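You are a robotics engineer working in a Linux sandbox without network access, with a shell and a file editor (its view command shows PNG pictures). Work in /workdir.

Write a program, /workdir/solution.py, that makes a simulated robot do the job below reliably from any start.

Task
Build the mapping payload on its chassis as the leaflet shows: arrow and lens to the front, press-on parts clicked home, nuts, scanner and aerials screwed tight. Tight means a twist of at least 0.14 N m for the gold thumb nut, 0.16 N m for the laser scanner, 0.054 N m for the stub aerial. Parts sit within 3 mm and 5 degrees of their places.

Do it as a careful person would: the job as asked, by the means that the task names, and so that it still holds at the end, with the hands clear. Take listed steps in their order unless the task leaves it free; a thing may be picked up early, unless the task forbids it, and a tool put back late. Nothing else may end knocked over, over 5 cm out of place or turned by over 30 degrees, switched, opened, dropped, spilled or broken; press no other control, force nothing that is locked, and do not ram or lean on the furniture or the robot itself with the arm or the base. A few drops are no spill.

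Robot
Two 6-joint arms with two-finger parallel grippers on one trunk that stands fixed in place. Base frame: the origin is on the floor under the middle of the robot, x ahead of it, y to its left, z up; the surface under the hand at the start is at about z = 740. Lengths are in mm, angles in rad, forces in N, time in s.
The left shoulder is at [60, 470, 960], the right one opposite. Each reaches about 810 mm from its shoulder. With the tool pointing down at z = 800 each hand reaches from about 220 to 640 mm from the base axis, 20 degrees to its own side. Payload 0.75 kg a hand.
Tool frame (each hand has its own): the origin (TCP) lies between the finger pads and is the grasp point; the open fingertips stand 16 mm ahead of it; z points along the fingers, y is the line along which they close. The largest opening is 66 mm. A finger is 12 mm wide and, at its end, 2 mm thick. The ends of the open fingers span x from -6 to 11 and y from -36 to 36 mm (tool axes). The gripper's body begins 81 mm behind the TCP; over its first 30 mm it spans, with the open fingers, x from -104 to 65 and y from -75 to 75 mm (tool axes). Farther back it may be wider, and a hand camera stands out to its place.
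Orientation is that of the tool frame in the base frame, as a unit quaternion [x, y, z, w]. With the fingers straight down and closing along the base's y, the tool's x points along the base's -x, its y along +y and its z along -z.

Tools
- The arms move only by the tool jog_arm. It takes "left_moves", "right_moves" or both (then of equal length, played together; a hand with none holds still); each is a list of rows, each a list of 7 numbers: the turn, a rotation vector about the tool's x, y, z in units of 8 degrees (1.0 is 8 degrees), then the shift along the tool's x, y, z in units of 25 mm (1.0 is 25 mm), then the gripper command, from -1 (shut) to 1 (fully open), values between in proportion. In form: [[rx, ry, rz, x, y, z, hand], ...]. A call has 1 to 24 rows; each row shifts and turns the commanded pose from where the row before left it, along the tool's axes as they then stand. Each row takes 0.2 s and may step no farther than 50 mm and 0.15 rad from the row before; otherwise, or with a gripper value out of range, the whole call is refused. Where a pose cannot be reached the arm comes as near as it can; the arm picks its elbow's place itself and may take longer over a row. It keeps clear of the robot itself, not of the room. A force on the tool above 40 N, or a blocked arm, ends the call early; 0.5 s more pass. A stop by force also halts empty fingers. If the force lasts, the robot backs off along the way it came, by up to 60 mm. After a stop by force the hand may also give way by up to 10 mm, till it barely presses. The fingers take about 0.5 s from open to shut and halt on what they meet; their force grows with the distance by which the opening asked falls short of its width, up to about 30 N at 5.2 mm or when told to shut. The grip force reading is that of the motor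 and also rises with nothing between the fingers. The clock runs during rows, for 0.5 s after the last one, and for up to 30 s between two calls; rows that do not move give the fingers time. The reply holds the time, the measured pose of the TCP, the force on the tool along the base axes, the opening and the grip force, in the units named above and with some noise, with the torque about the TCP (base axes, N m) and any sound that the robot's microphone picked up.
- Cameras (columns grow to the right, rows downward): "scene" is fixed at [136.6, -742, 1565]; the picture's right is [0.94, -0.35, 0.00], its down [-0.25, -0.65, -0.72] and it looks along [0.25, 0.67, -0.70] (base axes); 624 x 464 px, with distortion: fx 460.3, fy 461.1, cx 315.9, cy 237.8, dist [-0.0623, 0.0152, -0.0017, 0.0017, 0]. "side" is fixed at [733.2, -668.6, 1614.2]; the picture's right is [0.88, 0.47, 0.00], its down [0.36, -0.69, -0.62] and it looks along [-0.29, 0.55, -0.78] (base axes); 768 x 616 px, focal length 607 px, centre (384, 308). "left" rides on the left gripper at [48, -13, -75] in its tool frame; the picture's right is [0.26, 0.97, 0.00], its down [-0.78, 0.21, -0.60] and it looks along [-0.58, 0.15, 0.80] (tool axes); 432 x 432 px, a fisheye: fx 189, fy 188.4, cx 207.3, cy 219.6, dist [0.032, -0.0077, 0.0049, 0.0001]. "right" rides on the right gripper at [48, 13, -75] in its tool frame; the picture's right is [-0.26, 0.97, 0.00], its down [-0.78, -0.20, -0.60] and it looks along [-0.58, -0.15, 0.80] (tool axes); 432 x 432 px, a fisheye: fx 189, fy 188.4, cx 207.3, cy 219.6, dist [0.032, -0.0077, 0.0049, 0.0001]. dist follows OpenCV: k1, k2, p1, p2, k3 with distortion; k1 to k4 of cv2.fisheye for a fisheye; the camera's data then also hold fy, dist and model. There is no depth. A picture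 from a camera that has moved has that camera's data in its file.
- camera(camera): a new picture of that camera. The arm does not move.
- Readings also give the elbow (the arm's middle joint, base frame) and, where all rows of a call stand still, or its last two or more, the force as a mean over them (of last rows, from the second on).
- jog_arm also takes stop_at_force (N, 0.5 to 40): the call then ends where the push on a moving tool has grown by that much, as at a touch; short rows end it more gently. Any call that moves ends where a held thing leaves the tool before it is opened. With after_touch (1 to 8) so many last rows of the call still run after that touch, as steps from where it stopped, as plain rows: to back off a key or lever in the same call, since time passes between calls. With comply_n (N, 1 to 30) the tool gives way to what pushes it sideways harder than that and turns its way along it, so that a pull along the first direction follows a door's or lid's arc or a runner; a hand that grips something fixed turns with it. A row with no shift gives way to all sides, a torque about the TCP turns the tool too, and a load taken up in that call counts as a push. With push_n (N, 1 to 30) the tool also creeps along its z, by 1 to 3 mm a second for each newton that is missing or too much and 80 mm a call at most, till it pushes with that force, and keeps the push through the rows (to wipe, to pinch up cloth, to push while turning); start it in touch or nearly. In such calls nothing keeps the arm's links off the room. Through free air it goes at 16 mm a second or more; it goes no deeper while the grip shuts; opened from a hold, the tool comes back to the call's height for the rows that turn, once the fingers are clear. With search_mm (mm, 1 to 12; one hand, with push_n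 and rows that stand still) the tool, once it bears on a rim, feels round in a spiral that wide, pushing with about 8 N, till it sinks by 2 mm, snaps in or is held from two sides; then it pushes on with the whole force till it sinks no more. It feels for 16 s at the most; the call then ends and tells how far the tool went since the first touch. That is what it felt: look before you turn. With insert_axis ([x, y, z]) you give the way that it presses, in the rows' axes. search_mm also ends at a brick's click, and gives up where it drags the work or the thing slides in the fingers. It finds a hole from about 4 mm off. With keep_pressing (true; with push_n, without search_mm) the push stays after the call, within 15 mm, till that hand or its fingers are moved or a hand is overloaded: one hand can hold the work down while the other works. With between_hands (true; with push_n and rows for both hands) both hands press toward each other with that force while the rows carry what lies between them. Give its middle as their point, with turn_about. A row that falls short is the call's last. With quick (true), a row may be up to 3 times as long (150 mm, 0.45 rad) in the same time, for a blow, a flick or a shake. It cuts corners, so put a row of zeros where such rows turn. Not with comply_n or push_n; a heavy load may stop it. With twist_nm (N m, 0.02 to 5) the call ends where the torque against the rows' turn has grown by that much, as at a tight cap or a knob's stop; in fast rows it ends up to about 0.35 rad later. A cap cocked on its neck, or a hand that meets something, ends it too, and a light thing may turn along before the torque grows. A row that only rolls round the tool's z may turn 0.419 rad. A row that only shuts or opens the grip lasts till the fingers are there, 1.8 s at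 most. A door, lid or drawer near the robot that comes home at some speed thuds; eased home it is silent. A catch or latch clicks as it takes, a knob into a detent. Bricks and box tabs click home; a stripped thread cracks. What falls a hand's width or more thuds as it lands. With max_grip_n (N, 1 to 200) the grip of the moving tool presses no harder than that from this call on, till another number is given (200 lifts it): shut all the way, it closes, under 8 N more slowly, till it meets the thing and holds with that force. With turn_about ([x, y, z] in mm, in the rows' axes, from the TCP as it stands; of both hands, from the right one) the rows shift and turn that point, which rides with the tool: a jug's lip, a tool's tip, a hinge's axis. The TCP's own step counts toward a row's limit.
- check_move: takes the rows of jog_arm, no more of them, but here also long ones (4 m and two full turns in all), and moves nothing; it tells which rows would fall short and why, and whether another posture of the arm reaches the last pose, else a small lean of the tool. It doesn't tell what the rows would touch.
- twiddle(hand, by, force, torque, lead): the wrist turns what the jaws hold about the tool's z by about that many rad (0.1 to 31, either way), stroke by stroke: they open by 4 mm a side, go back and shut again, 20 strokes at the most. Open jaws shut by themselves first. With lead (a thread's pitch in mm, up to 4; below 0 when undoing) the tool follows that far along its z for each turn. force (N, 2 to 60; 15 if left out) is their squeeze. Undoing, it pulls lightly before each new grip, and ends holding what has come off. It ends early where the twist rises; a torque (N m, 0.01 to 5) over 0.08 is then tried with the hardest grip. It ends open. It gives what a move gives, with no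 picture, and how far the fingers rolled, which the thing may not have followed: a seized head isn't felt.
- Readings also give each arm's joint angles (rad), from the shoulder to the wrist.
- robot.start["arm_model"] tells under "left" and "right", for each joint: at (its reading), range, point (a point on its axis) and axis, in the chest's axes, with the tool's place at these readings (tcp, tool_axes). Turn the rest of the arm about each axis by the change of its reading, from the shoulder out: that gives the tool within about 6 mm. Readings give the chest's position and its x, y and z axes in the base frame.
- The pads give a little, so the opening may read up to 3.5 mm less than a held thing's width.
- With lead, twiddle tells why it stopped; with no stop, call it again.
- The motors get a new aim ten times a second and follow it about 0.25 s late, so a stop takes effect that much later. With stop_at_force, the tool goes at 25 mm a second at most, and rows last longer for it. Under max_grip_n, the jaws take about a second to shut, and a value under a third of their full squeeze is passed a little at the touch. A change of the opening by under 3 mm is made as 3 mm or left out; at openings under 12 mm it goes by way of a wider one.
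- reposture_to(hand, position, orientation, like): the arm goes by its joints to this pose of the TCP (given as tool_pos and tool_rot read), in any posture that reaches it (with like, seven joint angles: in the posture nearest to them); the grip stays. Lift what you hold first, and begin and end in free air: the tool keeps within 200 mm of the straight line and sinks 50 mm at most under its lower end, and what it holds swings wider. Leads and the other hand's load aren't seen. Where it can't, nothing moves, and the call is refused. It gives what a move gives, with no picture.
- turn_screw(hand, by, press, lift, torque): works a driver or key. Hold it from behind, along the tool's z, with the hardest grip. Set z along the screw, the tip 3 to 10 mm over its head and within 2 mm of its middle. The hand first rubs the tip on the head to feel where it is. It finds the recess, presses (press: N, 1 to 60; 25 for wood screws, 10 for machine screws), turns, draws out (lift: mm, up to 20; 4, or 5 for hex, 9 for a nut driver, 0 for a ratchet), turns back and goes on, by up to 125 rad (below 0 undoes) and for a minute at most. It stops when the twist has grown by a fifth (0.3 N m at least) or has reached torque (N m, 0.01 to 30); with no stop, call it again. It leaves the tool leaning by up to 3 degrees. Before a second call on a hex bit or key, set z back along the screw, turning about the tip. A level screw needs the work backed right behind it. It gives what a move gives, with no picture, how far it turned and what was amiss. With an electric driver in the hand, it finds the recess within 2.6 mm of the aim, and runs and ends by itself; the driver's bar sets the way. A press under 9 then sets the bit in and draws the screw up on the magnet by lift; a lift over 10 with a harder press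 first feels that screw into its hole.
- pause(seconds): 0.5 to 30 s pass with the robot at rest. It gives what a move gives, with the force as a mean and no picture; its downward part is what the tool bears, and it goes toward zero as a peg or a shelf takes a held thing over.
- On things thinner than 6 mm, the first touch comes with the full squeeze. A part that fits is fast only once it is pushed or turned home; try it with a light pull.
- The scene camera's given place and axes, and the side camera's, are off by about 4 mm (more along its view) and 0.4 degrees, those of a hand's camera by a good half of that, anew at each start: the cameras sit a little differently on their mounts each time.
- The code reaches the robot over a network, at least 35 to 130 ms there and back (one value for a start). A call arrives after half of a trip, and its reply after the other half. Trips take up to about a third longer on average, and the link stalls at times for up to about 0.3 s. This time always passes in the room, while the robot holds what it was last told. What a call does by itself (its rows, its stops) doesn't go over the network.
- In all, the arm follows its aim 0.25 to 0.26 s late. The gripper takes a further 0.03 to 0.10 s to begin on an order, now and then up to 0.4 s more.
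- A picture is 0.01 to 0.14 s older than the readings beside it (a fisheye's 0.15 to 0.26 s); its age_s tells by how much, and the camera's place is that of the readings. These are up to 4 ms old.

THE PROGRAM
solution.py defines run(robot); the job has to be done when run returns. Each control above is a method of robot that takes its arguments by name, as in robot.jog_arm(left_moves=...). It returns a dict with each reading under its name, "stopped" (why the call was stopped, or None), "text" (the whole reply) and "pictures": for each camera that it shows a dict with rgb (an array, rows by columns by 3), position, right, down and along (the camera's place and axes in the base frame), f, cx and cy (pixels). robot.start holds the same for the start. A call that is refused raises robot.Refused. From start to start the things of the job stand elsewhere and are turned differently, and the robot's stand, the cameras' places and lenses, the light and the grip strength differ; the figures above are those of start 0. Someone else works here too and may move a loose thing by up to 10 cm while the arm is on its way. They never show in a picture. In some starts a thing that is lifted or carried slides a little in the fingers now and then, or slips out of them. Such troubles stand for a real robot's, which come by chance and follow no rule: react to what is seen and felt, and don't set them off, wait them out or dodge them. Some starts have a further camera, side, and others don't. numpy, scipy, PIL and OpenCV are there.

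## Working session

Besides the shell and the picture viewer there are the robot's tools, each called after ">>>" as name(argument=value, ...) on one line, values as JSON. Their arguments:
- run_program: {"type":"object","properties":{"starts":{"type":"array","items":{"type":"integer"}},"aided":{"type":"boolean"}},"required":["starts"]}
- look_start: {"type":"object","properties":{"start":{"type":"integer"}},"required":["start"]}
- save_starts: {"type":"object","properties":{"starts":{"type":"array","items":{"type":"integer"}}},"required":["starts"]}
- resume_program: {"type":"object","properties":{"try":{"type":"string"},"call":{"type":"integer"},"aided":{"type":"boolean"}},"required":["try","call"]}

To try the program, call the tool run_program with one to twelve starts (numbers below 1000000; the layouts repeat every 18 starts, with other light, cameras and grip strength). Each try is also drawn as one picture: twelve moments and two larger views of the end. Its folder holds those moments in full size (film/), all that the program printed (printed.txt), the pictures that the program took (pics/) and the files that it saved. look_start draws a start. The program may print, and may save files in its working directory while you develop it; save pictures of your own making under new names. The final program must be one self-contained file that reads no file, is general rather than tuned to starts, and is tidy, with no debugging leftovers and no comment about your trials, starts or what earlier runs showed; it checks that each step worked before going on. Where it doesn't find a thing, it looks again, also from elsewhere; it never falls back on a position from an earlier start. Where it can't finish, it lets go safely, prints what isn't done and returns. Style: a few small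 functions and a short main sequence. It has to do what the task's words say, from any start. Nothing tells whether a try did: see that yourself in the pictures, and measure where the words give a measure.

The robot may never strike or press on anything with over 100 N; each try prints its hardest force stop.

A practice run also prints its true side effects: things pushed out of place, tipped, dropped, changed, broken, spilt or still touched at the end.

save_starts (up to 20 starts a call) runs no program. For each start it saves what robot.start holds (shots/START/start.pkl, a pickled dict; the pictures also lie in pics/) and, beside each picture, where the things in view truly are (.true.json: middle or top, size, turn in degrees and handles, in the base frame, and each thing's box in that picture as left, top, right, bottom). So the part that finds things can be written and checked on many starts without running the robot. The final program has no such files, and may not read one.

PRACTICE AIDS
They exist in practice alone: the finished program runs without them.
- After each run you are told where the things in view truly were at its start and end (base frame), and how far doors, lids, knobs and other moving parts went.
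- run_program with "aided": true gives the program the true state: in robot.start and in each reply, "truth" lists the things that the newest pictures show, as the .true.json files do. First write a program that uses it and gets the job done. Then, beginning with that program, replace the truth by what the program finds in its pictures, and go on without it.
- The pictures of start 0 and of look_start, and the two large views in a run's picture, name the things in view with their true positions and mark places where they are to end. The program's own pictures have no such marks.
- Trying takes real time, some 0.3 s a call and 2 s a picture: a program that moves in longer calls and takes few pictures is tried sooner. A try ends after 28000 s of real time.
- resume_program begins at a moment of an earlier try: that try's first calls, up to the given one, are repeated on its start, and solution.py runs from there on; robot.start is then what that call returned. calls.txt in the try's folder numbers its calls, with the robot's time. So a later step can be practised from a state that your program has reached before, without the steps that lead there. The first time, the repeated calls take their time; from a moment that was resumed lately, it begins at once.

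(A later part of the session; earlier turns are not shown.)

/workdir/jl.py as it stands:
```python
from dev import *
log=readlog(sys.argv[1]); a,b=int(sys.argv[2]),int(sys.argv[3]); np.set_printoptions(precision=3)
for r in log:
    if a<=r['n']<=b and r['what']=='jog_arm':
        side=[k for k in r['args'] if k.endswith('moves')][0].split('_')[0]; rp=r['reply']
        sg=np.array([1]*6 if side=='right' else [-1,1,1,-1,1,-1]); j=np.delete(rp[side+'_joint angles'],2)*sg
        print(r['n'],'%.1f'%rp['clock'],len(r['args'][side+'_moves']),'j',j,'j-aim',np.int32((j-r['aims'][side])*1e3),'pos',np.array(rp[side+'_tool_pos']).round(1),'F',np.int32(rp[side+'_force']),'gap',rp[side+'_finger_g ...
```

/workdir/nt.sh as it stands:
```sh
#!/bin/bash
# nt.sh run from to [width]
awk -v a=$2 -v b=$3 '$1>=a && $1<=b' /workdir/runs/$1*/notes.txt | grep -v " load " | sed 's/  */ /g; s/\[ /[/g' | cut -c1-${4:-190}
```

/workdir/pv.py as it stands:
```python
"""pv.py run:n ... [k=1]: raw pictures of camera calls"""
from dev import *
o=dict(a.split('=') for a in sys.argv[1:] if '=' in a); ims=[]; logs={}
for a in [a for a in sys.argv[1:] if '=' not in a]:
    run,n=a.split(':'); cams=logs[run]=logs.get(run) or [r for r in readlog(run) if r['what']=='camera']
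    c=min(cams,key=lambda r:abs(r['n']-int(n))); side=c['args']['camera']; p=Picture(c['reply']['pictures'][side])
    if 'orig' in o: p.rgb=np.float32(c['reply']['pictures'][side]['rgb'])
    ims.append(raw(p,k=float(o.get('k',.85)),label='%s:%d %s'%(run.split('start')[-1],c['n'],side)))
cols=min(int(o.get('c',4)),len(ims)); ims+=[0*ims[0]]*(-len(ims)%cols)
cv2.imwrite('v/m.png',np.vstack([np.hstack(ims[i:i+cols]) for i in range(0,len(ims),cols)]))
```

View /workdir/v/m.png

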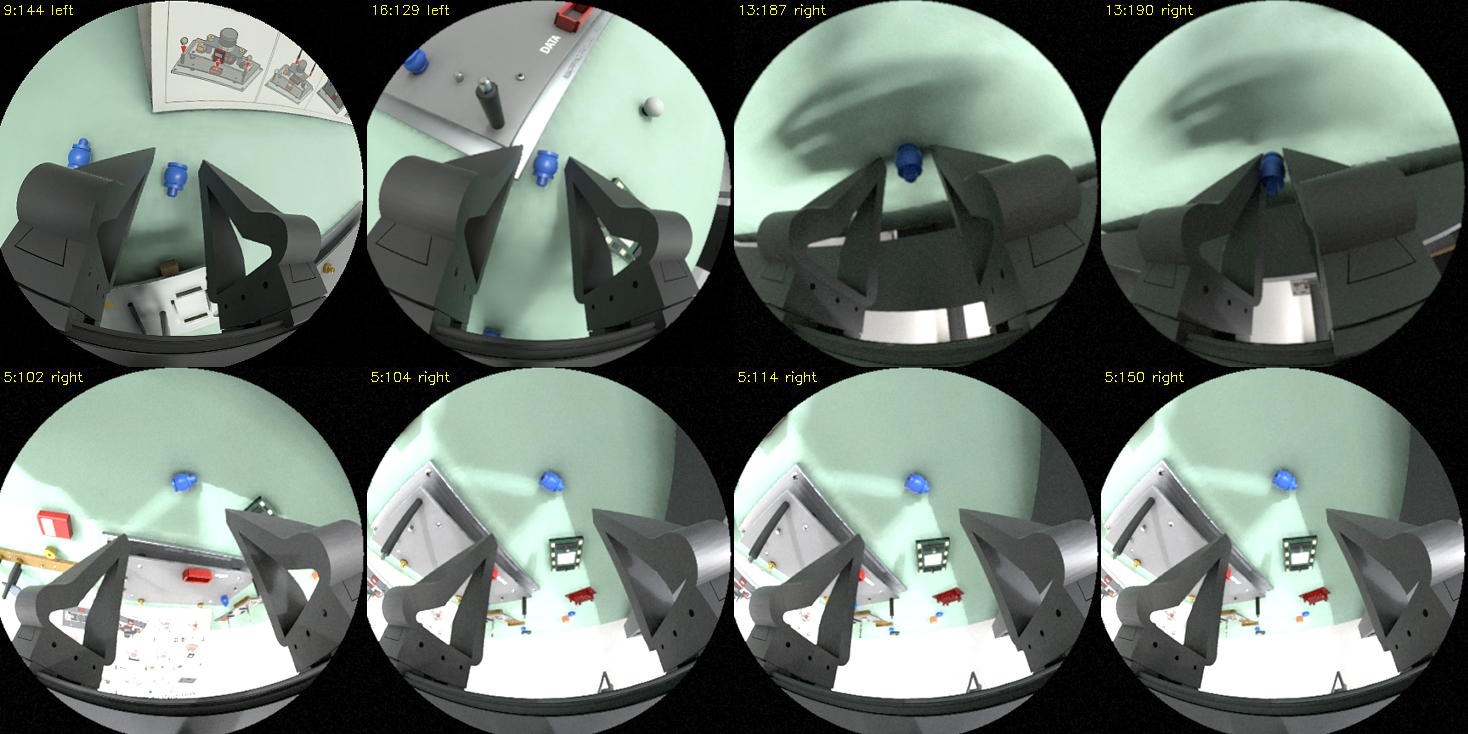

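```bash
cd /workdir && ./nt.sh 029_start2 745 806 200 | grep -v sweep; python3 jl.py 029_start2 786 790; echo; ./nt.sh 029_start13 775 925 160 | grep -E "PLAN|at nut|SETB|stroke|inspect" | head -24
```

```text
746 1074s stroke 2.67 twist 0.03 0.02 lag -13.60 [-0.15 0.81 -0.74 0.1 -0.02 0.09] [13.3 11. -1.6] 18.70
749 1084s regrip [-1.33 0.93 1.42]
753 1094s stroke 3.33 twist 0.07 0.06 lag -10.43 [0.32 0.05 -0.34 0.18 0.16 0.12] [12. 9.7 -1. ] 18.80
757 1104s look 0.59 0.45 0.59 [0.06 -0.15 2.52] TRUE [455 -106 841] d[3 0 1] yaw -66(156) tilt 0(0) foot 834
757 1104s regrip [2.44 -1.59 0.11]
761 1114s stroke 4.00 twist 0.02 0.01 lag -13.01 [-0.07 0.31 -0.27 0.1 0.15 0.32] [4.4 3.7 -1.6] 17.80
764 1124s regrip [-0.59 0.8 0.74]
767 1134s stroke 4.67 twist 0.05 0.04 lag -11.93 [0. 0.15 -0.52 -0.16 0.26 0.14] [8.3 7.7 -0.7] 18.50
771 1143s look 0.58 0.44 0.56 [0.07 -0.22 1.17] TRUE [455 -106 840] d[3 0 0] yaw 177(-87) tilt 0(1) foot 833
771 1143s regrip [1.1 -0.04 0.64]
774 1153s stroke 5.33 twist 0.06 0.05 lag -9.22 [-0.04 0.17 -0.31 -0.1 0.23 0.02] [9.3 7.8 0.3] 19.00
777 1163s regrip [1.16 0.74 1.42]
781 1174s stroke 6.00 twist 0.09 0.07 lag -13.70 [-0.82 -0.11 -0.34 -0.2 0.2 0.26] [1.6 3.9 -1.1] 17.80
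785 1183s look 0.61 0.44 0.53 [0.06 -0.24 0.5 ] TRUE [455 -106 839] d[3 0 1] yaw 55(35) tilt 0(1) foot 832
785 1183s regrip [-0.02 0.05 0.3 ]
788 1193s ** None stopped in row 12 (right hand): the held thing left the tool; the commanded pose is now the measured one
788 1193s SETBACK the right arm was held up
794 1204s inspect nut 22.53 0.55 TRUE [455 -106 839] d[3 0 1] yaw 8(83) tilt 0(4) foot 832
801 1214s at nut right miss [-0.16 0.08 -0.78] q 0.54
804 1223s ** None stopped in row 12 (right hand): the held thing left the tool; the commanded pose is now the measured one
804 1223s SETBACK the right arm was held up
786 1184.3 2 j [ 0.75   0.766  1.089 -0.014  1.316 -2.473] j-aim [-4 35  7  6 -3 -1] pos [ 451.8 -108.6  851.2] F [4 4 0] gap 18.6 
787 1189.7 24 j [ 0.744  0.78   1.063 -0.021  1.309  0.363] j-aim [   -6    48   -16    18    -2 -1359] pos [ 460.3 -107.2  851. ] F [12 10  0] gap 18.8 
788 1193.3 12 j [ 0.723  0.768  1.084 -0.047  1.318  1.707] j-aim [-27  36   4  -7   6 -15] pos [ 466.4 -124.   851.5] F [-1 -2  0] gap 0.0 
789 1195.4 8 j [ 0.731  0.702  0.944 -0.054  1.515  1.707] j-aim [ 1 25 16 -3 -4  3] pos [ 464.9 -120.7  928.6] F [-1 -1 -5] gap 0.0 

777 1099s inspect nut 27.56 0.63 TRUE [445 -278 746] d[-4 -1 0] yaw -61(-29) tilt 0(0) foot 740
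777 1099s PLAN nut 2.16 right True [0. 0. -1.] [-0. 0.01 -1. ] [450.82 -107.25 831.59]
787 1112s at nut right miss [1.38 0.77 4.26] q 0.56
787 1112s SETBACK the fingers do not get round the nut
793 1122s inspect nut 21.18 0.38 TRUE [445 -278 746] d[-5 -1 4] yaw -61(5) tilt 0(90) foot 740
793 1122s PLAN nut 9.51 right False [-0.46 -0.36 -0.81] [-0.58 0.58 -0.57] [240. -120. 740.]
795 1127s SETBACK the nut is not where it was
801 1137s inspect nut 25.24 0.34 TRUE [445 -278 746] d[-7 -1 4] yaw -61(-25) tilt 0(90) foot 740
811 1151s inspect nut 32.09 0.40 TRUE [445 -278 746] d[-6 -2 4] yaw -61(0) tilt 0(90) foot 740
811 1151s PLAN nut 10.87 right False [-0.5 -0.31 -0.81] [0.58 0.58 -0.57] [600. -440. 740.]
813 1156s SETBACK the nut is not where it was
819 1168s inspect nut 33.62 0.70 TRUE [318 -296 746] d[-4 0 0] yaw -119(27) tilt 0(0) foot 740
819 1168s PLAN nut 1.96 right True [-0. -0. -1.] [-0. 0.01 -1. ] [450.81 -107.26 831.62]
825 1175s at nut right miss [0.31 0.57 -0.24] q 0.51
847 1211s stroke 0.67 twist 0.08 0.00 lag -6.48 [-1.03 -0.2 -0.67 -0.26 0.1 0.05] [-9.2 -8. 5.4] 17.80
855 1232s stroke 1.33 twist 0.05 -0.04 lag -3.88 [0.16 -0.83 -0.92 -0.02 0.31 -0.31] [0.6 0.4 -4.3] 17.80
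861 1252s stroke 2.00 twist 0.05 -0.04 lag -4.32 [-0.19 -0.56 -0.62 -0.08 0.05 -0.03] [0.4 0.3 -0.8] 18.70
868 1272s stroke 2.67 twist 0.05 -0.02 lag -11.76 [0.18 0.07 -0.55 0.01 0.02 0.27] [6.3 6.8 -0.5] 18.70
875 1292s stroke 3.33 twist 0.07 0.00 lag -13.92 [0.35 -0.32 -0.2 0.03 -0.02 0.44] [8.2 7. -4.5] 17.80
882 1313s stroke 4.00 twist 0.03 -0.01 lag -11.17 [0.1 -1.1 -0.43 -0.23 0.1 0.45] [1.9 2.5 -0.1] 17.80
889 1334s stroke 4.67 twist 0.03 -0.01 lag -7.71 [0.31 -0.74 -0.25 0.01 -0.08 0.05] [11.2 11.3 -1.2] 17.80
896 1354s stroke 5.33 twist 0.03 -0.01 lag -11.24 [-0.48 -0.12 -0.11 -0.2 0.14 0.48] [1.3 2.3 -8.3] 18.70
903 1375s stroke 6.00 twist 0.03 -0.02 lag -5.23 [-0.3 -0.35 -0.6 0.19 -0.12 0. ] [13.8 13.5 -3.3] 18.70
911 1397s stroke 6.67 twist 0.14 0.09 lag -15.30 [2.48 -4.7 -0.98 -0.58 -0.08 0.37] [-3. -4.8 5.1] 18.20
```

```bash
cd /workdir && cat > st.py <<'EOF'
import sys,glob,re
for run in sys.argv[1:]:
    out=''
    for l in open(glob.glob('/workdir/runs/%s'%run)[0]+'/notes.txt'):
        p=l.split()
        if 'CHECKPOINT' in l or 'SETBACK' in l:
            if out: print(run,step,out,'|',l.split('s ',1)[1].strip()[:40] if 'SETB' in l else ''); out=''
            if 'CHECKPOINT' in l: step=p[3]
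        if p[2]=='stroke':
            d=[float(x) for x in re.findall(r'-?\d+\.?\d*',l.split('[')[1])[:3]]; e=(d[0]**2+d[1]**2)**.5
            out+=' %s:%d%s'%(p[3].rstrip('0'),round(100*float(p[5])),'(%d)'%e if e>2.5 else '')
EOF
python3 st.py 029_start4 029_start16; ./nt.sh 029_start16 1000 1180 150 | grep -E "PLAN|SETB|sweep|sink|at nut|\*\*" | cut -c1-150 | head -32
```

```text
029_start4 step11  0.25:-5 0.5:2 0.75:-5 1.:-8 1.25:-3 1.5:-1 1.75:-7 2.:0 2.25:-2 2.5:-7 2.75:-5 3.:-3 3.25:-1 3.5:-6 3.75:-3 4.:-1 4.25:-5 4.5:-11 4.75:-5 5.:-2 5.25:-3 5.5:-2 5.75:-1 6.:5 6.25:11 6.5:3 6.75:1 7.:-1 7.25:-6 7.5:-9 7.75:-5 8.:-2 8.25:-1 8.5:-2 8.75:0 | 
029_start4 step12  0.25:2 0.5:5 0.75:3 1.:4 1.25:-3 1.5:-2 1.75:-1 2.:1 2.25:-3 2.5:-2 2.75:4 3.:0(2) 3.25:1 3.5:-2 3.75:-1 4.:-1 4.25:0 4.5:-3 4.75:-2 5.:3 5.25:0 5.5:-2 5.75:8 6.:13 6.25:34 6.5:7 6.75:8 7.:6 7.25:-1 7.5:-5 7.75:4 8.:0 8.25:2 8.5:6 8.75:2 | 
029_start4 step13  0.21:-10 0.42:-3 0.62:-1 0.83:-19 1.04:1 1.25:9 1.46:5 1.67:3 1.87:7 2.08:-5 2.29:7 2.5:4 2.71:13 2.92:2 3.13:45 3.33:42 3.54:45 3.75:49 3.96:46 4.17:51 4.38:52 | 
029_start4 step17  0.21:-2 0.42:-1 0.62:4 0.83:4 1.04:-2 1.25:2 1.46:-4 1.67:-1 1.87:1 2.08:1 2.29:-4 2.5:2 2.71:2 2.92:6 3.13:17 3.33:13 | 
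029_start4 step18  0.17:-1 0.33:2 0.5:1 0.67:-2 0.83:4 1.:-2 1.17:0 1.33:-6 1.5:-5 1.67:0 1.83:-4 2.:0 2.17:3 2.33:-4 2.5:-5 2.67:-1 2.83:-2 3.:11 3.17:7 3.33:8 | 
029_start16 step11  0.25:2 0.5:6 0.75:10 1.:4 1.25:6 1.5:1 1.75:4 2.:2 2.25:1 2.5:-1 2.75:-2 3.:0 3.25:1 3.5:2 3.75:-6 4.:0 4.25:-5 4.5:-2 4.75:-3 5.:-2 5.25:1 5.5:3 5.75:1 6.:3 6.25:-1(2) 6.5:-2 6.75:3 7.:5(3) 7.25:3 7.5:5(3) 7.75:5(2) 8.:3(2) 8.25:2 8.5:4(2) 8.75:9(5) | 
029_start16 step12  0.25:-5 0.5:6 0.75:-7 1.:0 1.25:-6 1.5:-13 1.75:-12 2.:-7 2.25:3 2.5:-1 2.75:-7 3.:-1(3) 3.25:-14 3.5:-4 3.75:-15 4.:-17 4.25:-16 4.5:-8 4.75:-9 5.:1 5.25:-4 5.5:-12 5.75:-12 6.:1 6.25:28 6.5:33 | 
029_start16 step13  0.17:-3 0.33:-7 0.5:-7 0.67:-3 0.83:-7 1.:-11 1.17:-3 1.33:-1 1.5:-1 1.67:-2 1.83:1 2.:-9 2.17:4 2.33:-9 2.5:-7 2.67:1 2.83:3 3.:10 3.17:52 3.33:37 3.5:39 3.67:51 3.83:46 4.:43 4.17:45 4.33:38 | 
1003 1651s sweep -0.10 (-4.5 -0.2 13.8) (-4.3 -0.3 13.9) (-3.2 -0.2 13.9) (-3.1 -0.8 6.1) False False
1005 1654s sink [-2.59 -1.34 6.07] [17.42 10.7 1.34]
1020 1668s sweep 3.12 (-3.7 2.4 14.5) (-3.7 2.5 14.5) (-2.6 2.6 14.4) (-2.4 2.7 14.5) (-1.4 2.6 14.3) (-0.3 2.7 14.4) (0.6 2.8 14.4) (1.8 2.8 14.4) (2
1022 1670s sink [4.64 6.38 8.71] [-2.07 0.51 9.59]
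1024 1673s sink [4.69 9.5 0.14] [-11.99 -6.36 5.22]
1041 1690s sweep -3.10 (-4.0 -3.0 13.0) (-3.6 -3.0 13.1) (-3.1 -2.8 13.0) (-1.8 -3.0 13.1) (-0.9 -2.9 13.0) (-0.6 -2.9 13.0) (0.7 -2.7 13.2) (1.9 -2.6
1042 1691s SETBACK the nut does not go in
1060 1717s PLAN nut 9.33 right True [-0.05 0.5 -0.87] [0. 0.71 -0.71] [554.12 0.76 832.34]
1067 1727s at nut right miss [0.13 -1.08 0.76] q 0.34
1068 1728s SETBACK the fingers missed the nut
1075 1742s PLAN nut 9.92 right True [0.29 -0.25 -0.92] [0. 0.64 -0.76] [554.13 0.74 832.35]
1077 1746s SETBACK the nut is not where it was
1084 1760s PLAN nut 9.73 right True [-0.38 0.32 -0.87] [0. 0.71 -0.71] [554.13 0.74 832.35]
1091 1772s at nut right miss [0.97 0.44 0.96] q 0.34
1092 1774s SETBACK the fingers missed the nut
1099 1789s PLAN nut 11.01 right True [0.7 -0.15 -0.7 ] [0. 0.71 -0.71] [554.14 0.74 832.35]
1108 1803s at nut right miss [-0.04 -0.12 0.28] q 0.40
1115 1818s SETBACK the right arm was held up
1132 1843s PLAN nut 10.53 right True [0.01 0.71 -0.7 ] [0. 0.71 -0.71] [554.16 0.8 832.35]
1142 1855s at nut right miss [-0.32 -0.21 0.19] q 0.50
1155 1873s sweep -0.21 (-2.7 0.2 14.3) (-2.5 0.2 14.2) (-1.7 -0.7 12.5) (-1.7 -1.0 6.2) False False
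1157 1875s sink [-0.44 -1.11 6.02] [14.4 6.51 2.47]
```

```bash
cd /workdir && grep -h "\*\*" runs/029_start4/notes.txt runs/029_start16/notes.txt | grep -v "snap" | cut -c1-100; awk '/CHECKPOINT step12/,/CHECKPOINT step13/' runs/029_start4/notes.txt | grep -E "stroke|look" | sed 's/  */ /g' | sed -n '36,60p' | cut -c1-150; awk '/CHECKPOINT step11/,/CHECKPOINT step12/' runs/029_start16/notes.txt | grep -E "stroke|look" | sed 's/  */ /g' | sed -n '37,58p' | cut -c1-150
```

```text
1492 2352s ** None stopped in row 1 (right hand): the force on the tool passed its limit at 40 N (th
1115 1741s look 0.58 0.56 0.56 [-0.2 -0.29 1.75] TRUE [505 -56 839] d[ 4 -2 1] yaw -67(67) tilt 0(1) foot 833
1117 1746s stroke 5.50 twist -0.02 -0.03 lag -4.94 [ 0.03 0.35 -0.44 -0.03 0.48 0.02] [-13.9 -12.4 0.9] 17.60
1121 1756s stroke 5.75 twist 0.08 0.07 lag -15.03 [-0.6 0.3 -0.59 0.26 -0.07 0.82] [-7.6 -8.6 0.7] 17.60
1124 1762s look 0.59 0.56 0.59 [-0.2 -0.3 1.29] TRUE [505 -56 839] d[ 4 -2 1] yaw 114(-114) tilt 0(1) foot 832
1126 1767s stroke 6.00 twist 0.13 0.13 lag -16.71 [-0.59 -0.01 -0.86 0.28 -0.04 0.87] [-5. -4.3 1.6] 17.60
1130 1778s stroke 6.25 twist 0.34 0.34 lag -26.64 [ 0.18 0.29 -1.28 -0.06 -0.02 1.41] [-10.9 -10.9 0.6] 17.60
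1133 1783s look 0.58 0.57 0.53 [-0.21 -0.3 0.97] TRUE [505 -56 839] d[ 4 -2 1] yaw -20(20) tilt 0(1) foot 832
1135 1788s stroke 6.50 twist 0.07 0.07 lag -15.12 [-0.56 0.43 -0.67 0.02 0.15 0.74] [-4.3 -3.6 4.2] 17.60
1139 1799s stroke 6.75 twist 0.08 0.07 lag -8.76 [-1.12 0.19 -0.52 0.09 0.2 0.42] [-12.4 -11.9 0.5] 17.60
1142 1805s look 0.56 0.57 0.54 [-0.23 -0.29 0.8 ] TRUE [505 -56 839] d[ 4 -2 0] yaw -25(25) tilt 0(1) foot 832
1144 1810s stroke 7.00 twist 0.06 0.06 lag -11.28 [ 0.21 0.2 -0.63 0.43 0.09 0.26] [-4.4 -5.3 3.2] 17.80
1148 1820s stroke 7.25 twist -0.01 -0.01 lag -8.30 [-1.17 0.02 -0.59 0.41 0.05 0.36] [-9.7 -9.4 0.4] 17.80
1151 1826s look 0.59 0.57 0.48 [-0.24 -0.28 0.84] TRUE [505 -56 839] d[ 4 -2 0] yaw -26(26) tilt 0(1) foot 832
1153 1831s stroke 7.50 twist -0.05 -0.04 lag 0.13 [-1.37 0.3 -0.59 0.12 0.05 -0.15] [-12.5 -12. -0.1] 17.80
1158 1842s stroke 7.75 twist 0.04 0.04 lag -10.12 [-0.12 -0. -0.88 0.18 0.1 0.43] [-4.1 -2.2 2.2] 17.80
1161 1848s look 0.58 0.58 0.51 [-0.25 -0.28 0.77] TRUE [505 -56 839] d[ 4 -2 0] yaw -28(28) tilt 0(1) foot 832
1164 1854s stroke 8.00 twist -0.00 0.00 lag -6.47 [-0.44 0.38 -1.05 0.16 -0.14 0.36] [-6.5 -6.2 0.5] 17.80
1169 1866s stroke 8.25 twist 0.02 0.02 lag -1.68 [-0.34 1.19 -0.94 -0.12 -0.12 0.14] [-7.9 -7.7 0.4] 18.10
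1172 1871s look 0.58 0.57 0.49 [-0.25 -0.27 0.93] TRUE [505 -56 839] d[ 4 -2 0] yaw -29(29) tilt 0(2) foot 832
1174 1876s stroke 8.50 twist 0.06 0.07 lag -7.31 [-1.04 0.74 -0.67 -0.09 0.29 0.26] [-6.6 -6.9 2.1] 18.10
1178 1887s stroke 8.75 twist 0.02 0.03 lag -4.92 [-0.96 0.32 -0.83 0.04 0.21 0.26] [-6.2 -5.1 2.3] 18.10
1183 1893s look 0.58 0.47 0.57 [-0.08 -0.15 0.38] TRUE [505 -56 839] d[ 4 -2 0] yaw -30(30) tilt 0(1) foot 832
1184 1893s look 0.58 0.47 0.57 [ 0. -0.15 0.2 ] TRUE [505 -56 839] d[ 4 -2 0] yaw -30(30) tilt 0(0) foot 832
858 1418s stroke 5.75 twist 0.01 -0.01 lag -7.81 [-0.6 0.25 -0.53 0.32 0. 0.35] [-10.9 -7.9 -0.6] 17.80
861 1424s look 0.57 0.59 0.56 [-0.41 -0.08 0.59] TRUE [ 555 -106 839] d[-2 -5 0] yaw 113(-113) tilt 0(1) foot 832
863 1429s stroke 6.00 twist 0.03 0.02 lag -10.14 [-0.76 0.45 -0.52 0.33 0.01 0.5 ] [-11.7 -9.4 -0.1] 17.80
867 1439s stroke 6.25 twist -0.01 -0.02 lag -5.43 [-2.52 0.43 -0.49 0.04 0.12 0.23] [5.2 4.3 8.2] 18.50
870 1444s look 0.57 0.59 0.50 [-0.43 -0.09 0.24] TRUE [ 555 -106 839] d[-2 -5 -1] yaw -32(32) tilt 0(1) foot 832
873 1451s stroke 6.50 twist -0.02 -0.04 lag -7.61 [-1.11 0.27 -1.08 0.02 0.35 0.19] [-13.8 -10.7 -0.1] 18.50
877 1461s stroke 6.75 twist 0.03 0.01 lag -7.71 [-2.08 0.46 -0.83 -0.13 0.18 0.28] [-15.1 -11.3 0.2] 18.50
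880 1466s look 0.58 0.59 0.54 [-0.44 -0.09 0.28] TRUE [ 555 -106 839] d[-2 -5 -1] yaw -34(34) tilt 0(1) foot 832
882 1472s stroke 7.00 twist 0.05 0.04 lag -5.96 [-3.07 0.65 -0.9 0.23 0.2 0.43] [-14.6 -11.6 1. ] 18.50
886 1482s stroke 7.25 twist 0.03 0.02 lag -10.74 [-1.26 0.27 -0.74 0.25 0.2 0.35] [-14.5 -10.5 0.3] 18.50
889 1487s look 0.57 0.59 0.50 [-0.45 -0.09 0.41] TRUE [ 555 -106 839] d[-2 -5 0] yaw -35(35) tilt 0(1) foot 832
891 1492s stroke 7.50 twist 0.05 0.03 lag -7.16 [-3.28 0.85 -0.94 -0.02 0.47 0.44] [-14.7 -10.7 -0.3] 18.80
895 1502s stroke 7.75 twist 0.05 0.04 lag -5.61 [-2.85 0.11 -0.87 -0.19 0.12 0.31] [-8.7 -7. 1.7] 18.80
898 1507s look 0.58 0.59 0.51 [-0.47 -0.1 0.22] TRUE [ 555 -106 839] d[-2 -5 -1] yaw -36(36) tilt 0(1) foot 832
900 1513s stroke 8.00 twist 0.03 0.02 lag -9.41 [-2.57 0.52 -0.99 0.1 0.12 0.53] [-13.4 -9.5 -0.3] 18.80
904 1523s stroke 8.25 twist 0.02 0.01 lag -5.49 [-1.71 0.78 -0.78 -0.06 0.08 0.2 ] [-5.8 -4. 1.3] 18.80
907 1528s look 0.57 0.59 0.49 [-0.48 -0.1 0.43] TRUE [ 555 -106 839] d[-2 -5 0] yaw -37(36) tilt 0(1) foot 832
910 1534s stroke 8.50 twist 0.04 0.03 lag -8.45 [-2.57 0.47 -0.6 -0.23 0.28 0.64] [-16.3 -11.4 0.6] 18.80
915 1546s stroke 8.75 twist 0.09 0.08 lag -6.58 [-5.43 0.16 -0.99 -0.36 0.68 0.64] [-5.2 -2.4 5.6] 17.80
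920 1550s look 0.58 0.52 0.59 [-0.37 -0.02 0.22] TRUE [ 555 -106 839] d[-2 -5 -1] yaw -38(37) tilt 0(1) foot 832
921 1550s look 0.59 0.52 0.61 [-0.09 -0.05 0.06] TRUE [ 555 -106 839] d[-2 -5 -1] yaw -38(37) tilt 0(0) foot 832
```

```bash
cd /workdir && ./nt.sh 029_start8 644 668 170; echo; ./nt.sh 029_start17 512 545 170 | head -9; echo; ./nt.sh 029_start11 100 160 150 | grep -E "PLAN|\*\*|SETB|sweep|at dam|push" | head -12;  ./nt.sh 029_start11 390 416 170 | tail -8; echo; awk '/CHECKPOINT step10/,0' runs/029_start9/notes.txt | grep -v load | sed 's/  */ /g' | head -7 | cut -c1-170
```

```text
652 886s at bridge right miss [-0.44 0.62 1.13] q 0.70
655 889s held 0.71 [-0.56 -0.22 1.38 0.05 0.19 0.25] gap 8.20 of 9.40
660 898s set down [4.73 4.5 6.49 1.13 -0.66 -0.47]
664 902s lies 0.39 TRUE [240 37 757] d[11 4 9] yaw -177(-3) tilt 69(0) foot 725
664 902s SETBACK the bridge did not stay as it was put

512 707s inspect deck 18.99 0.59 TRUE [659 197 783] d[2 0 0] yaw 93(0) tilt 0(1) foot 752
512 707s PLAN deck 6.45 left False [0.41 0.02 -0.91] [-0.21 -0.37 -0.91] [240. 0. 740.]
523 726s at deck left miss [1.04 0.26 0.2 ] q 0.54
526 728s held 0.57 [0.81 0.14 -0.8 0.32 0.59 -0.61] gap 4.20 of 4.60
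533 748s set down [6.09 -7.06 17.3 -2.31 -1.19 -0.44]
537 753s lies 0.17 TRUE [230 -24 829] d[16 17 -58] yaw -41(11) tilt 38(0) foot 740
537 753s SETBACK the deck did not stay as it was put
544 767s inspect deck 6.85 0.23 TRUE [230 -24 829] d[3 -27 -58] yaw -41(-19) tilt 38(0) foot 740

110 208s sweep -0.23 (-2.4 1.2 5.7) (-2.4 1.7 3.0) False False
114 212s ** None stopped in row 4 (left hand): the force on the tool passed its limit at 40 N (the readings are from after the stop); the commanded po
127 225s sweep 1.30 (-2.4 0.9 7.4) (-2.7 1.2 6.9) (-2.1 1.3 6.8) (-1.6 1.5 6.6) (-1.2 1.8 6.7) (-0.2 1.9 7.0) (2.6 1.6 7.5) (2.7 1.7 7.5) (4.1 1.4 7.5
141 238s sweep -1.44 (-2.4 -1.3 7.1) (-2.4 -1.4 7.2) (-2.4 -1.3 7.2) (-1.5 -1.1 7.3) (-0.6 -1.0 7.4) (0.2 -1.0 7.3) (1.8 -1.0 7.3) (2.4 -0.9 7.2) (3.8
152 249s sweep 0.80 (-4.0 0.6 7.1) (-4.0 0.6 7.1) (-2.9 1.2 6.2) (-2.8 1.3 6.1) (-2.3 1.8 5.6) (-2.0 2.1 5.2) False False
156 253s ** None stopped in row 4 (left hand): the force on the tool passed its limit at 40 N (the readings are from after the stop); the commanded po
157 255s ** None stopped in row 4 (left hand): the force on the tool passed its limit at 40 N (the readings are from after the stop); the commanded po
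157 255s SETBACK the left arm was held up
397 591s inspect deck 14.17 0.12 TRUE [619 170 780] d[-323 395 -1] yaw -42(-151) tilt 5(19) foot 740
403 598s search deck 160 14.54 [296.1 591.38 750. ]
406 604s ** None stopped in row 10 (left hand): the force on the tool passed its limit at 45 N (the readings are from after the stop); the commanded pose is now the me
406 604s SETBACK the left arm was held up
411 611s ** None stopped in row 9 (left hand): the force on the tool passed its limit at 40 N (the readings are from after the stop); the commanded pose is now the mea
411 611s SETBACK the left arm was held up
414 615s ** None stopped in row 4 (left hand): the force on the tool passed its limit at 40 N (the readings are from after the stop); the commanded pose is now the mea
414 615s SETBACK the left arm was held up

1166 1745s CHECKPOINT step10 call 1166
1168 1753s inspect bridge 0.00 0 TRUE [ 319 -365 767] d[508 249 0] yaw 96(73) tilt 0(0) foot 740
1208 1826s search bridge inf -3.13 [833.04 -95.06 740. ]
1208 1826s SETBACK the bridge is nowhere to be seen
1249 1902s SETBACK the bridge is nowhere to be seen
1290 1978s search bridge inf -2.73 [ 828.1 -121.88 740. ]
1290 1978s SETBACK the bridge is nowhere to be seen
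```

```bash
cd /workdir && python3 pv.py 029_start8:655 029_start8:660 029_start8:664 029_start13:787 029_start17:528 029_start17:532 029_start17:537 029_start11:404
```

```text
(no output)
```

View /workdir/v/m.png

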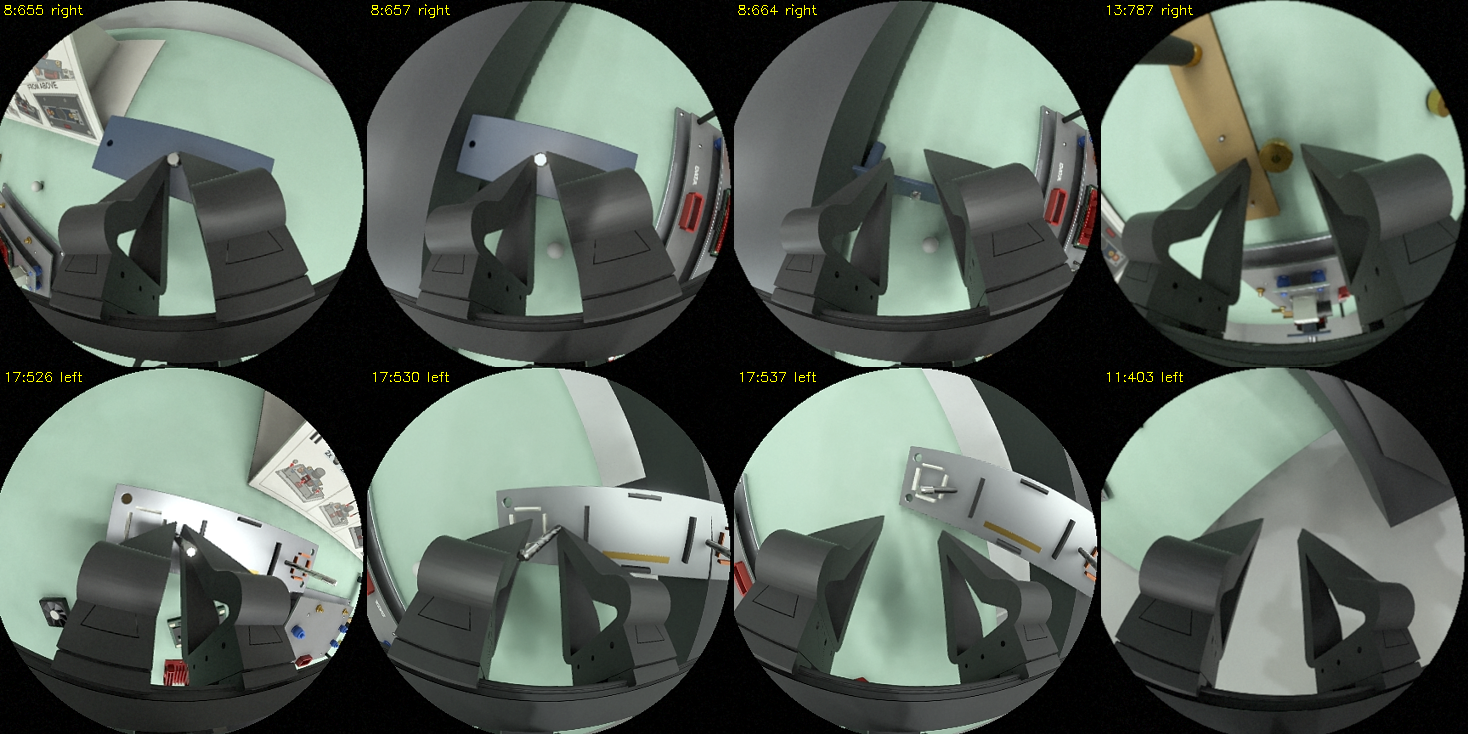

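```bash
cd /workdir && cat t9.py; sed -n 1,12p t3.py | cut -c1-200; for s in 9 11 16 13 17; do echo == $s; grep stock runs/029_start$s/notes.txt | sed 's/  */ /g' | awk '{ $1="";$2="";$3=""; print}' | grep -E "LOST|d\[ ?-?[0-9]{2,}|d\[ ?-?[0-9]+ -?[0-9]{2,}|marker|leaflet|cradle|rack" | grep -v aerial | cut -c1-110; done
```

```text
from sv import *
def judge(w,truth):
    out=[]
    for x in w.things:
        c=[T for k,T in truth if k==x.kind]; sh=x.shape; bad='LOST' if x.lost else ''
        if c:
            T=min(c,key=lambda T:norm(carry(T,sh.centre)-x.centre)); d=x.centre-carry(T,sh.centre); yaw=wrapped(np.degrees(difference(T,x.pose)[5]),SYMMETRY.get(x.kind,360) or (360 if x.kind=='damper' else 1))
            if norm(d)>14 or abs(yaw)>12: bad+='!!%s%.0f'%(d.round().astype(int),yaw)
        if x.kind=='deck': bad+=' z%.0f tilt%.0f'%(carry(x.pose,sh.points)[:,2].min(),np.degrees(np.arccos(x.pose[2,2])))
        if x.kind=='marker': bad+=str(x.pose[:3,3].round().astype(int))
        if bad: out.append(x.kind[:4]+' '+bad)
    return '; '.join(out)
def drawn(w,pics):
    im,_=ortho(w,pics,step=1.8); px=lambda P:np.c_[(680-P[:,1])/1.8,(880-P[:,0])/1.8].astype(np.int32)
    for x in w.known: cv2.polylines(im,[cv2.convexHull(px(carry(x.pose,x.shape.points)))],True,(0,0,255))
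    return im
if __name__=='__main__':
  for run in sys.argv[1:]:
    w,pics=surveyed(run); t0=time.time(); truth=[truth_pose(t) for t in truth_of(int(run.split('start')[1]))]
    truth+=[('rack',w.chassis.pose@shift(17,-273)),('cradle',w.chassis.pose@shift(97,283)),('aerial',w.chassis.pose@shift(17,-349,8))]
    take_stock(w,pics)
    print(run,'%.0fs'%(time.time()-t0),np.array(w.table).ravel(),judge(w,truth),flush=True); cv2.imwrite('v/s%s.png'%run.split('start')[1],drawn(w,pics))
from dev import *
class R:
    def reposture_to(s,**k): return s.start
def truth_of(s):
    th={}
    for f in glob.glob(f'/workdir/shots/{s}/pics/*.true.json'):
        for t in listed(json.load(open(f))): th[t['name'],tuple(t['centre'])]=t
    return [t for t in th.values() if t['name'] in NAMES]
ZD=PLATE_Z+16; ZT=ZD+3
SEATS=[('damper',shift(x,y,PLATE_Z)) for x,y in DAMPER_PINS]+[('deck',shift(z=ZD)),('board',shift(z=ZT)),('heat sink',shift(z=ZT+9.3)),('fan',shift(z=ZT+22.7)),('camera',shift(0,-78,ZT)),('motion sens
 ('bridge',shift(z=ZT))]+[('nut',shift(0,y,ZT+46)) for y in DECK_STUDS]+[('scanner',shift(z=ZT+46))]+[('marker',shift(x,y,PLATE_Z+h)) for x,y,h in POSTS]+[('drive',shift(-54,0,PLATE_Z))]+[('aerial',sh
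def world_of(s):
== 9
   leaflet [ 622.01 -312.05 876.44]
   rack [ 524.77 -228.56 743.84]
   bridge [ 825.96 -114.97 766.55] TRUE [ 319 -365 767] d[507 250 0] yaw 96(74) tilt 0(0) foot 740
   scanner [776.18 9.03 765.4 ] TRUE [ 457 -357 766] d[319 366 -1] yaw -62(-26) tilt 0(0) foot 740
   cradle LOST [ 518.29 -209.35 746. ]
   drive LOST [867.43 233.43 746.02] TRUE [ 687 -179 746] d[180 412 0] yaw -94(4) tilt 90(90) foot 740
   motion sensor LOST [867.64 213.28 749.77] TRUE [301 84 750] d[567 129 0] yaw -80(80) tilt 0(0) foot 740
   camera [842.36 164. 751. ] TRUE [386 -58 751] d[456 222 0] yaw 80(-80) tilt 90(90) foot 740
   marker [383.65 32.34 750.47]
   marker [849.15 192.72 750.5 ]
== 11
   leaflet [ 803.44 -212.19 873.7 ]
   rack [ 473.67 -423.71 743.99]
   scanner [580.82 524.36 765.5 ] TRUE [ 333 -478 766] d[ 248 1002 0] yaw -96(6) tilt 0(0) foot 740
   deck [296.1 515.96 779.12] TRUE [619 170 780] d[-323 346 -1] yaw -42(-136) tilt 5(19) foot 740
   cradle [551.84 135.25 745.56]
   nut [635.82 183.7 746.16] TRUE [ 438 -390 746] d[198 574 0] yaw -84(-5) tilt 0(0) foot 740
   marker [681.12 129.38 750.47]
   marker [677.36 104.6 750.4 ]
== 16
   leaflet [884.09 -58.81 873.27]
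   rack [ 569.33 -329.41 744. ]
   cradle [653.13 229.45 745.62]
   marker [398.56 -29.3 750.33]
   marker [ 281.12 -181.9 750.27]
== 13
   leaflet [ 780.92 -126.04 872.88]
   rack [ 467.41 -325.93 743.82]
   cradle LOST [450.23 -50.12 746.07]
   marker [622.81 -79.98 750.46]
   marker [ 369.31 -557.85 750.47]
== 17
   leaflet [830.3 -19.13 874.53]
   rack [ 573.93 -324.72 743.91]
   cradle LOST [555.63 -50.01 746.02]
   marker [417.73 -33.48 750.35]
   marker [ 307.92 -367.88 750.43]
```

```bash
cd /workdir; ls; wc -l src/*
```

```text
a1.py
a2.py
a3.py
an0.py
base0.py
build.py
dev.py
dims
dims_mount_left.npy
dims_mount_right.npy
e1.py
e2.py
e3.py
e4.py
e5.py
e6.py
e7.py
e8.py
e9.py
ed.py
fitall.py
fv.py
g1.py
g2.py
g3.py
g4.py
g5.py
g6.py
g7.py
geo.py
handm.py
harness.py
jl.py
k1.pkl
k1.py
k2.py
leaf.py
leaf2.py
lg.py
nt.sh
pics
plot.py
pm.py
pv.py
q.py
rep.py
runs
shots
show.py
show1.py
solution.py
src
st.py
start0
sv.py
t1.py
t10.py
t11.py
t12.py
t2.py
t3.py
t4.py
t5.py
t6.py
t7.py
t8.py
t9.py
v
   203 src/a_geometry.py
   154 src/b_parts.py
   177 src/c_camera.py
   166 src/d_arm.py
   285 src/e_world.py
   245 src/f_find.py
   270 src/g_plan.py
   195 src/h_skills.py
   225 src/i_handle.py
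    65 src/j_screw.py
   125 src/k_job.py
  2110 total
```

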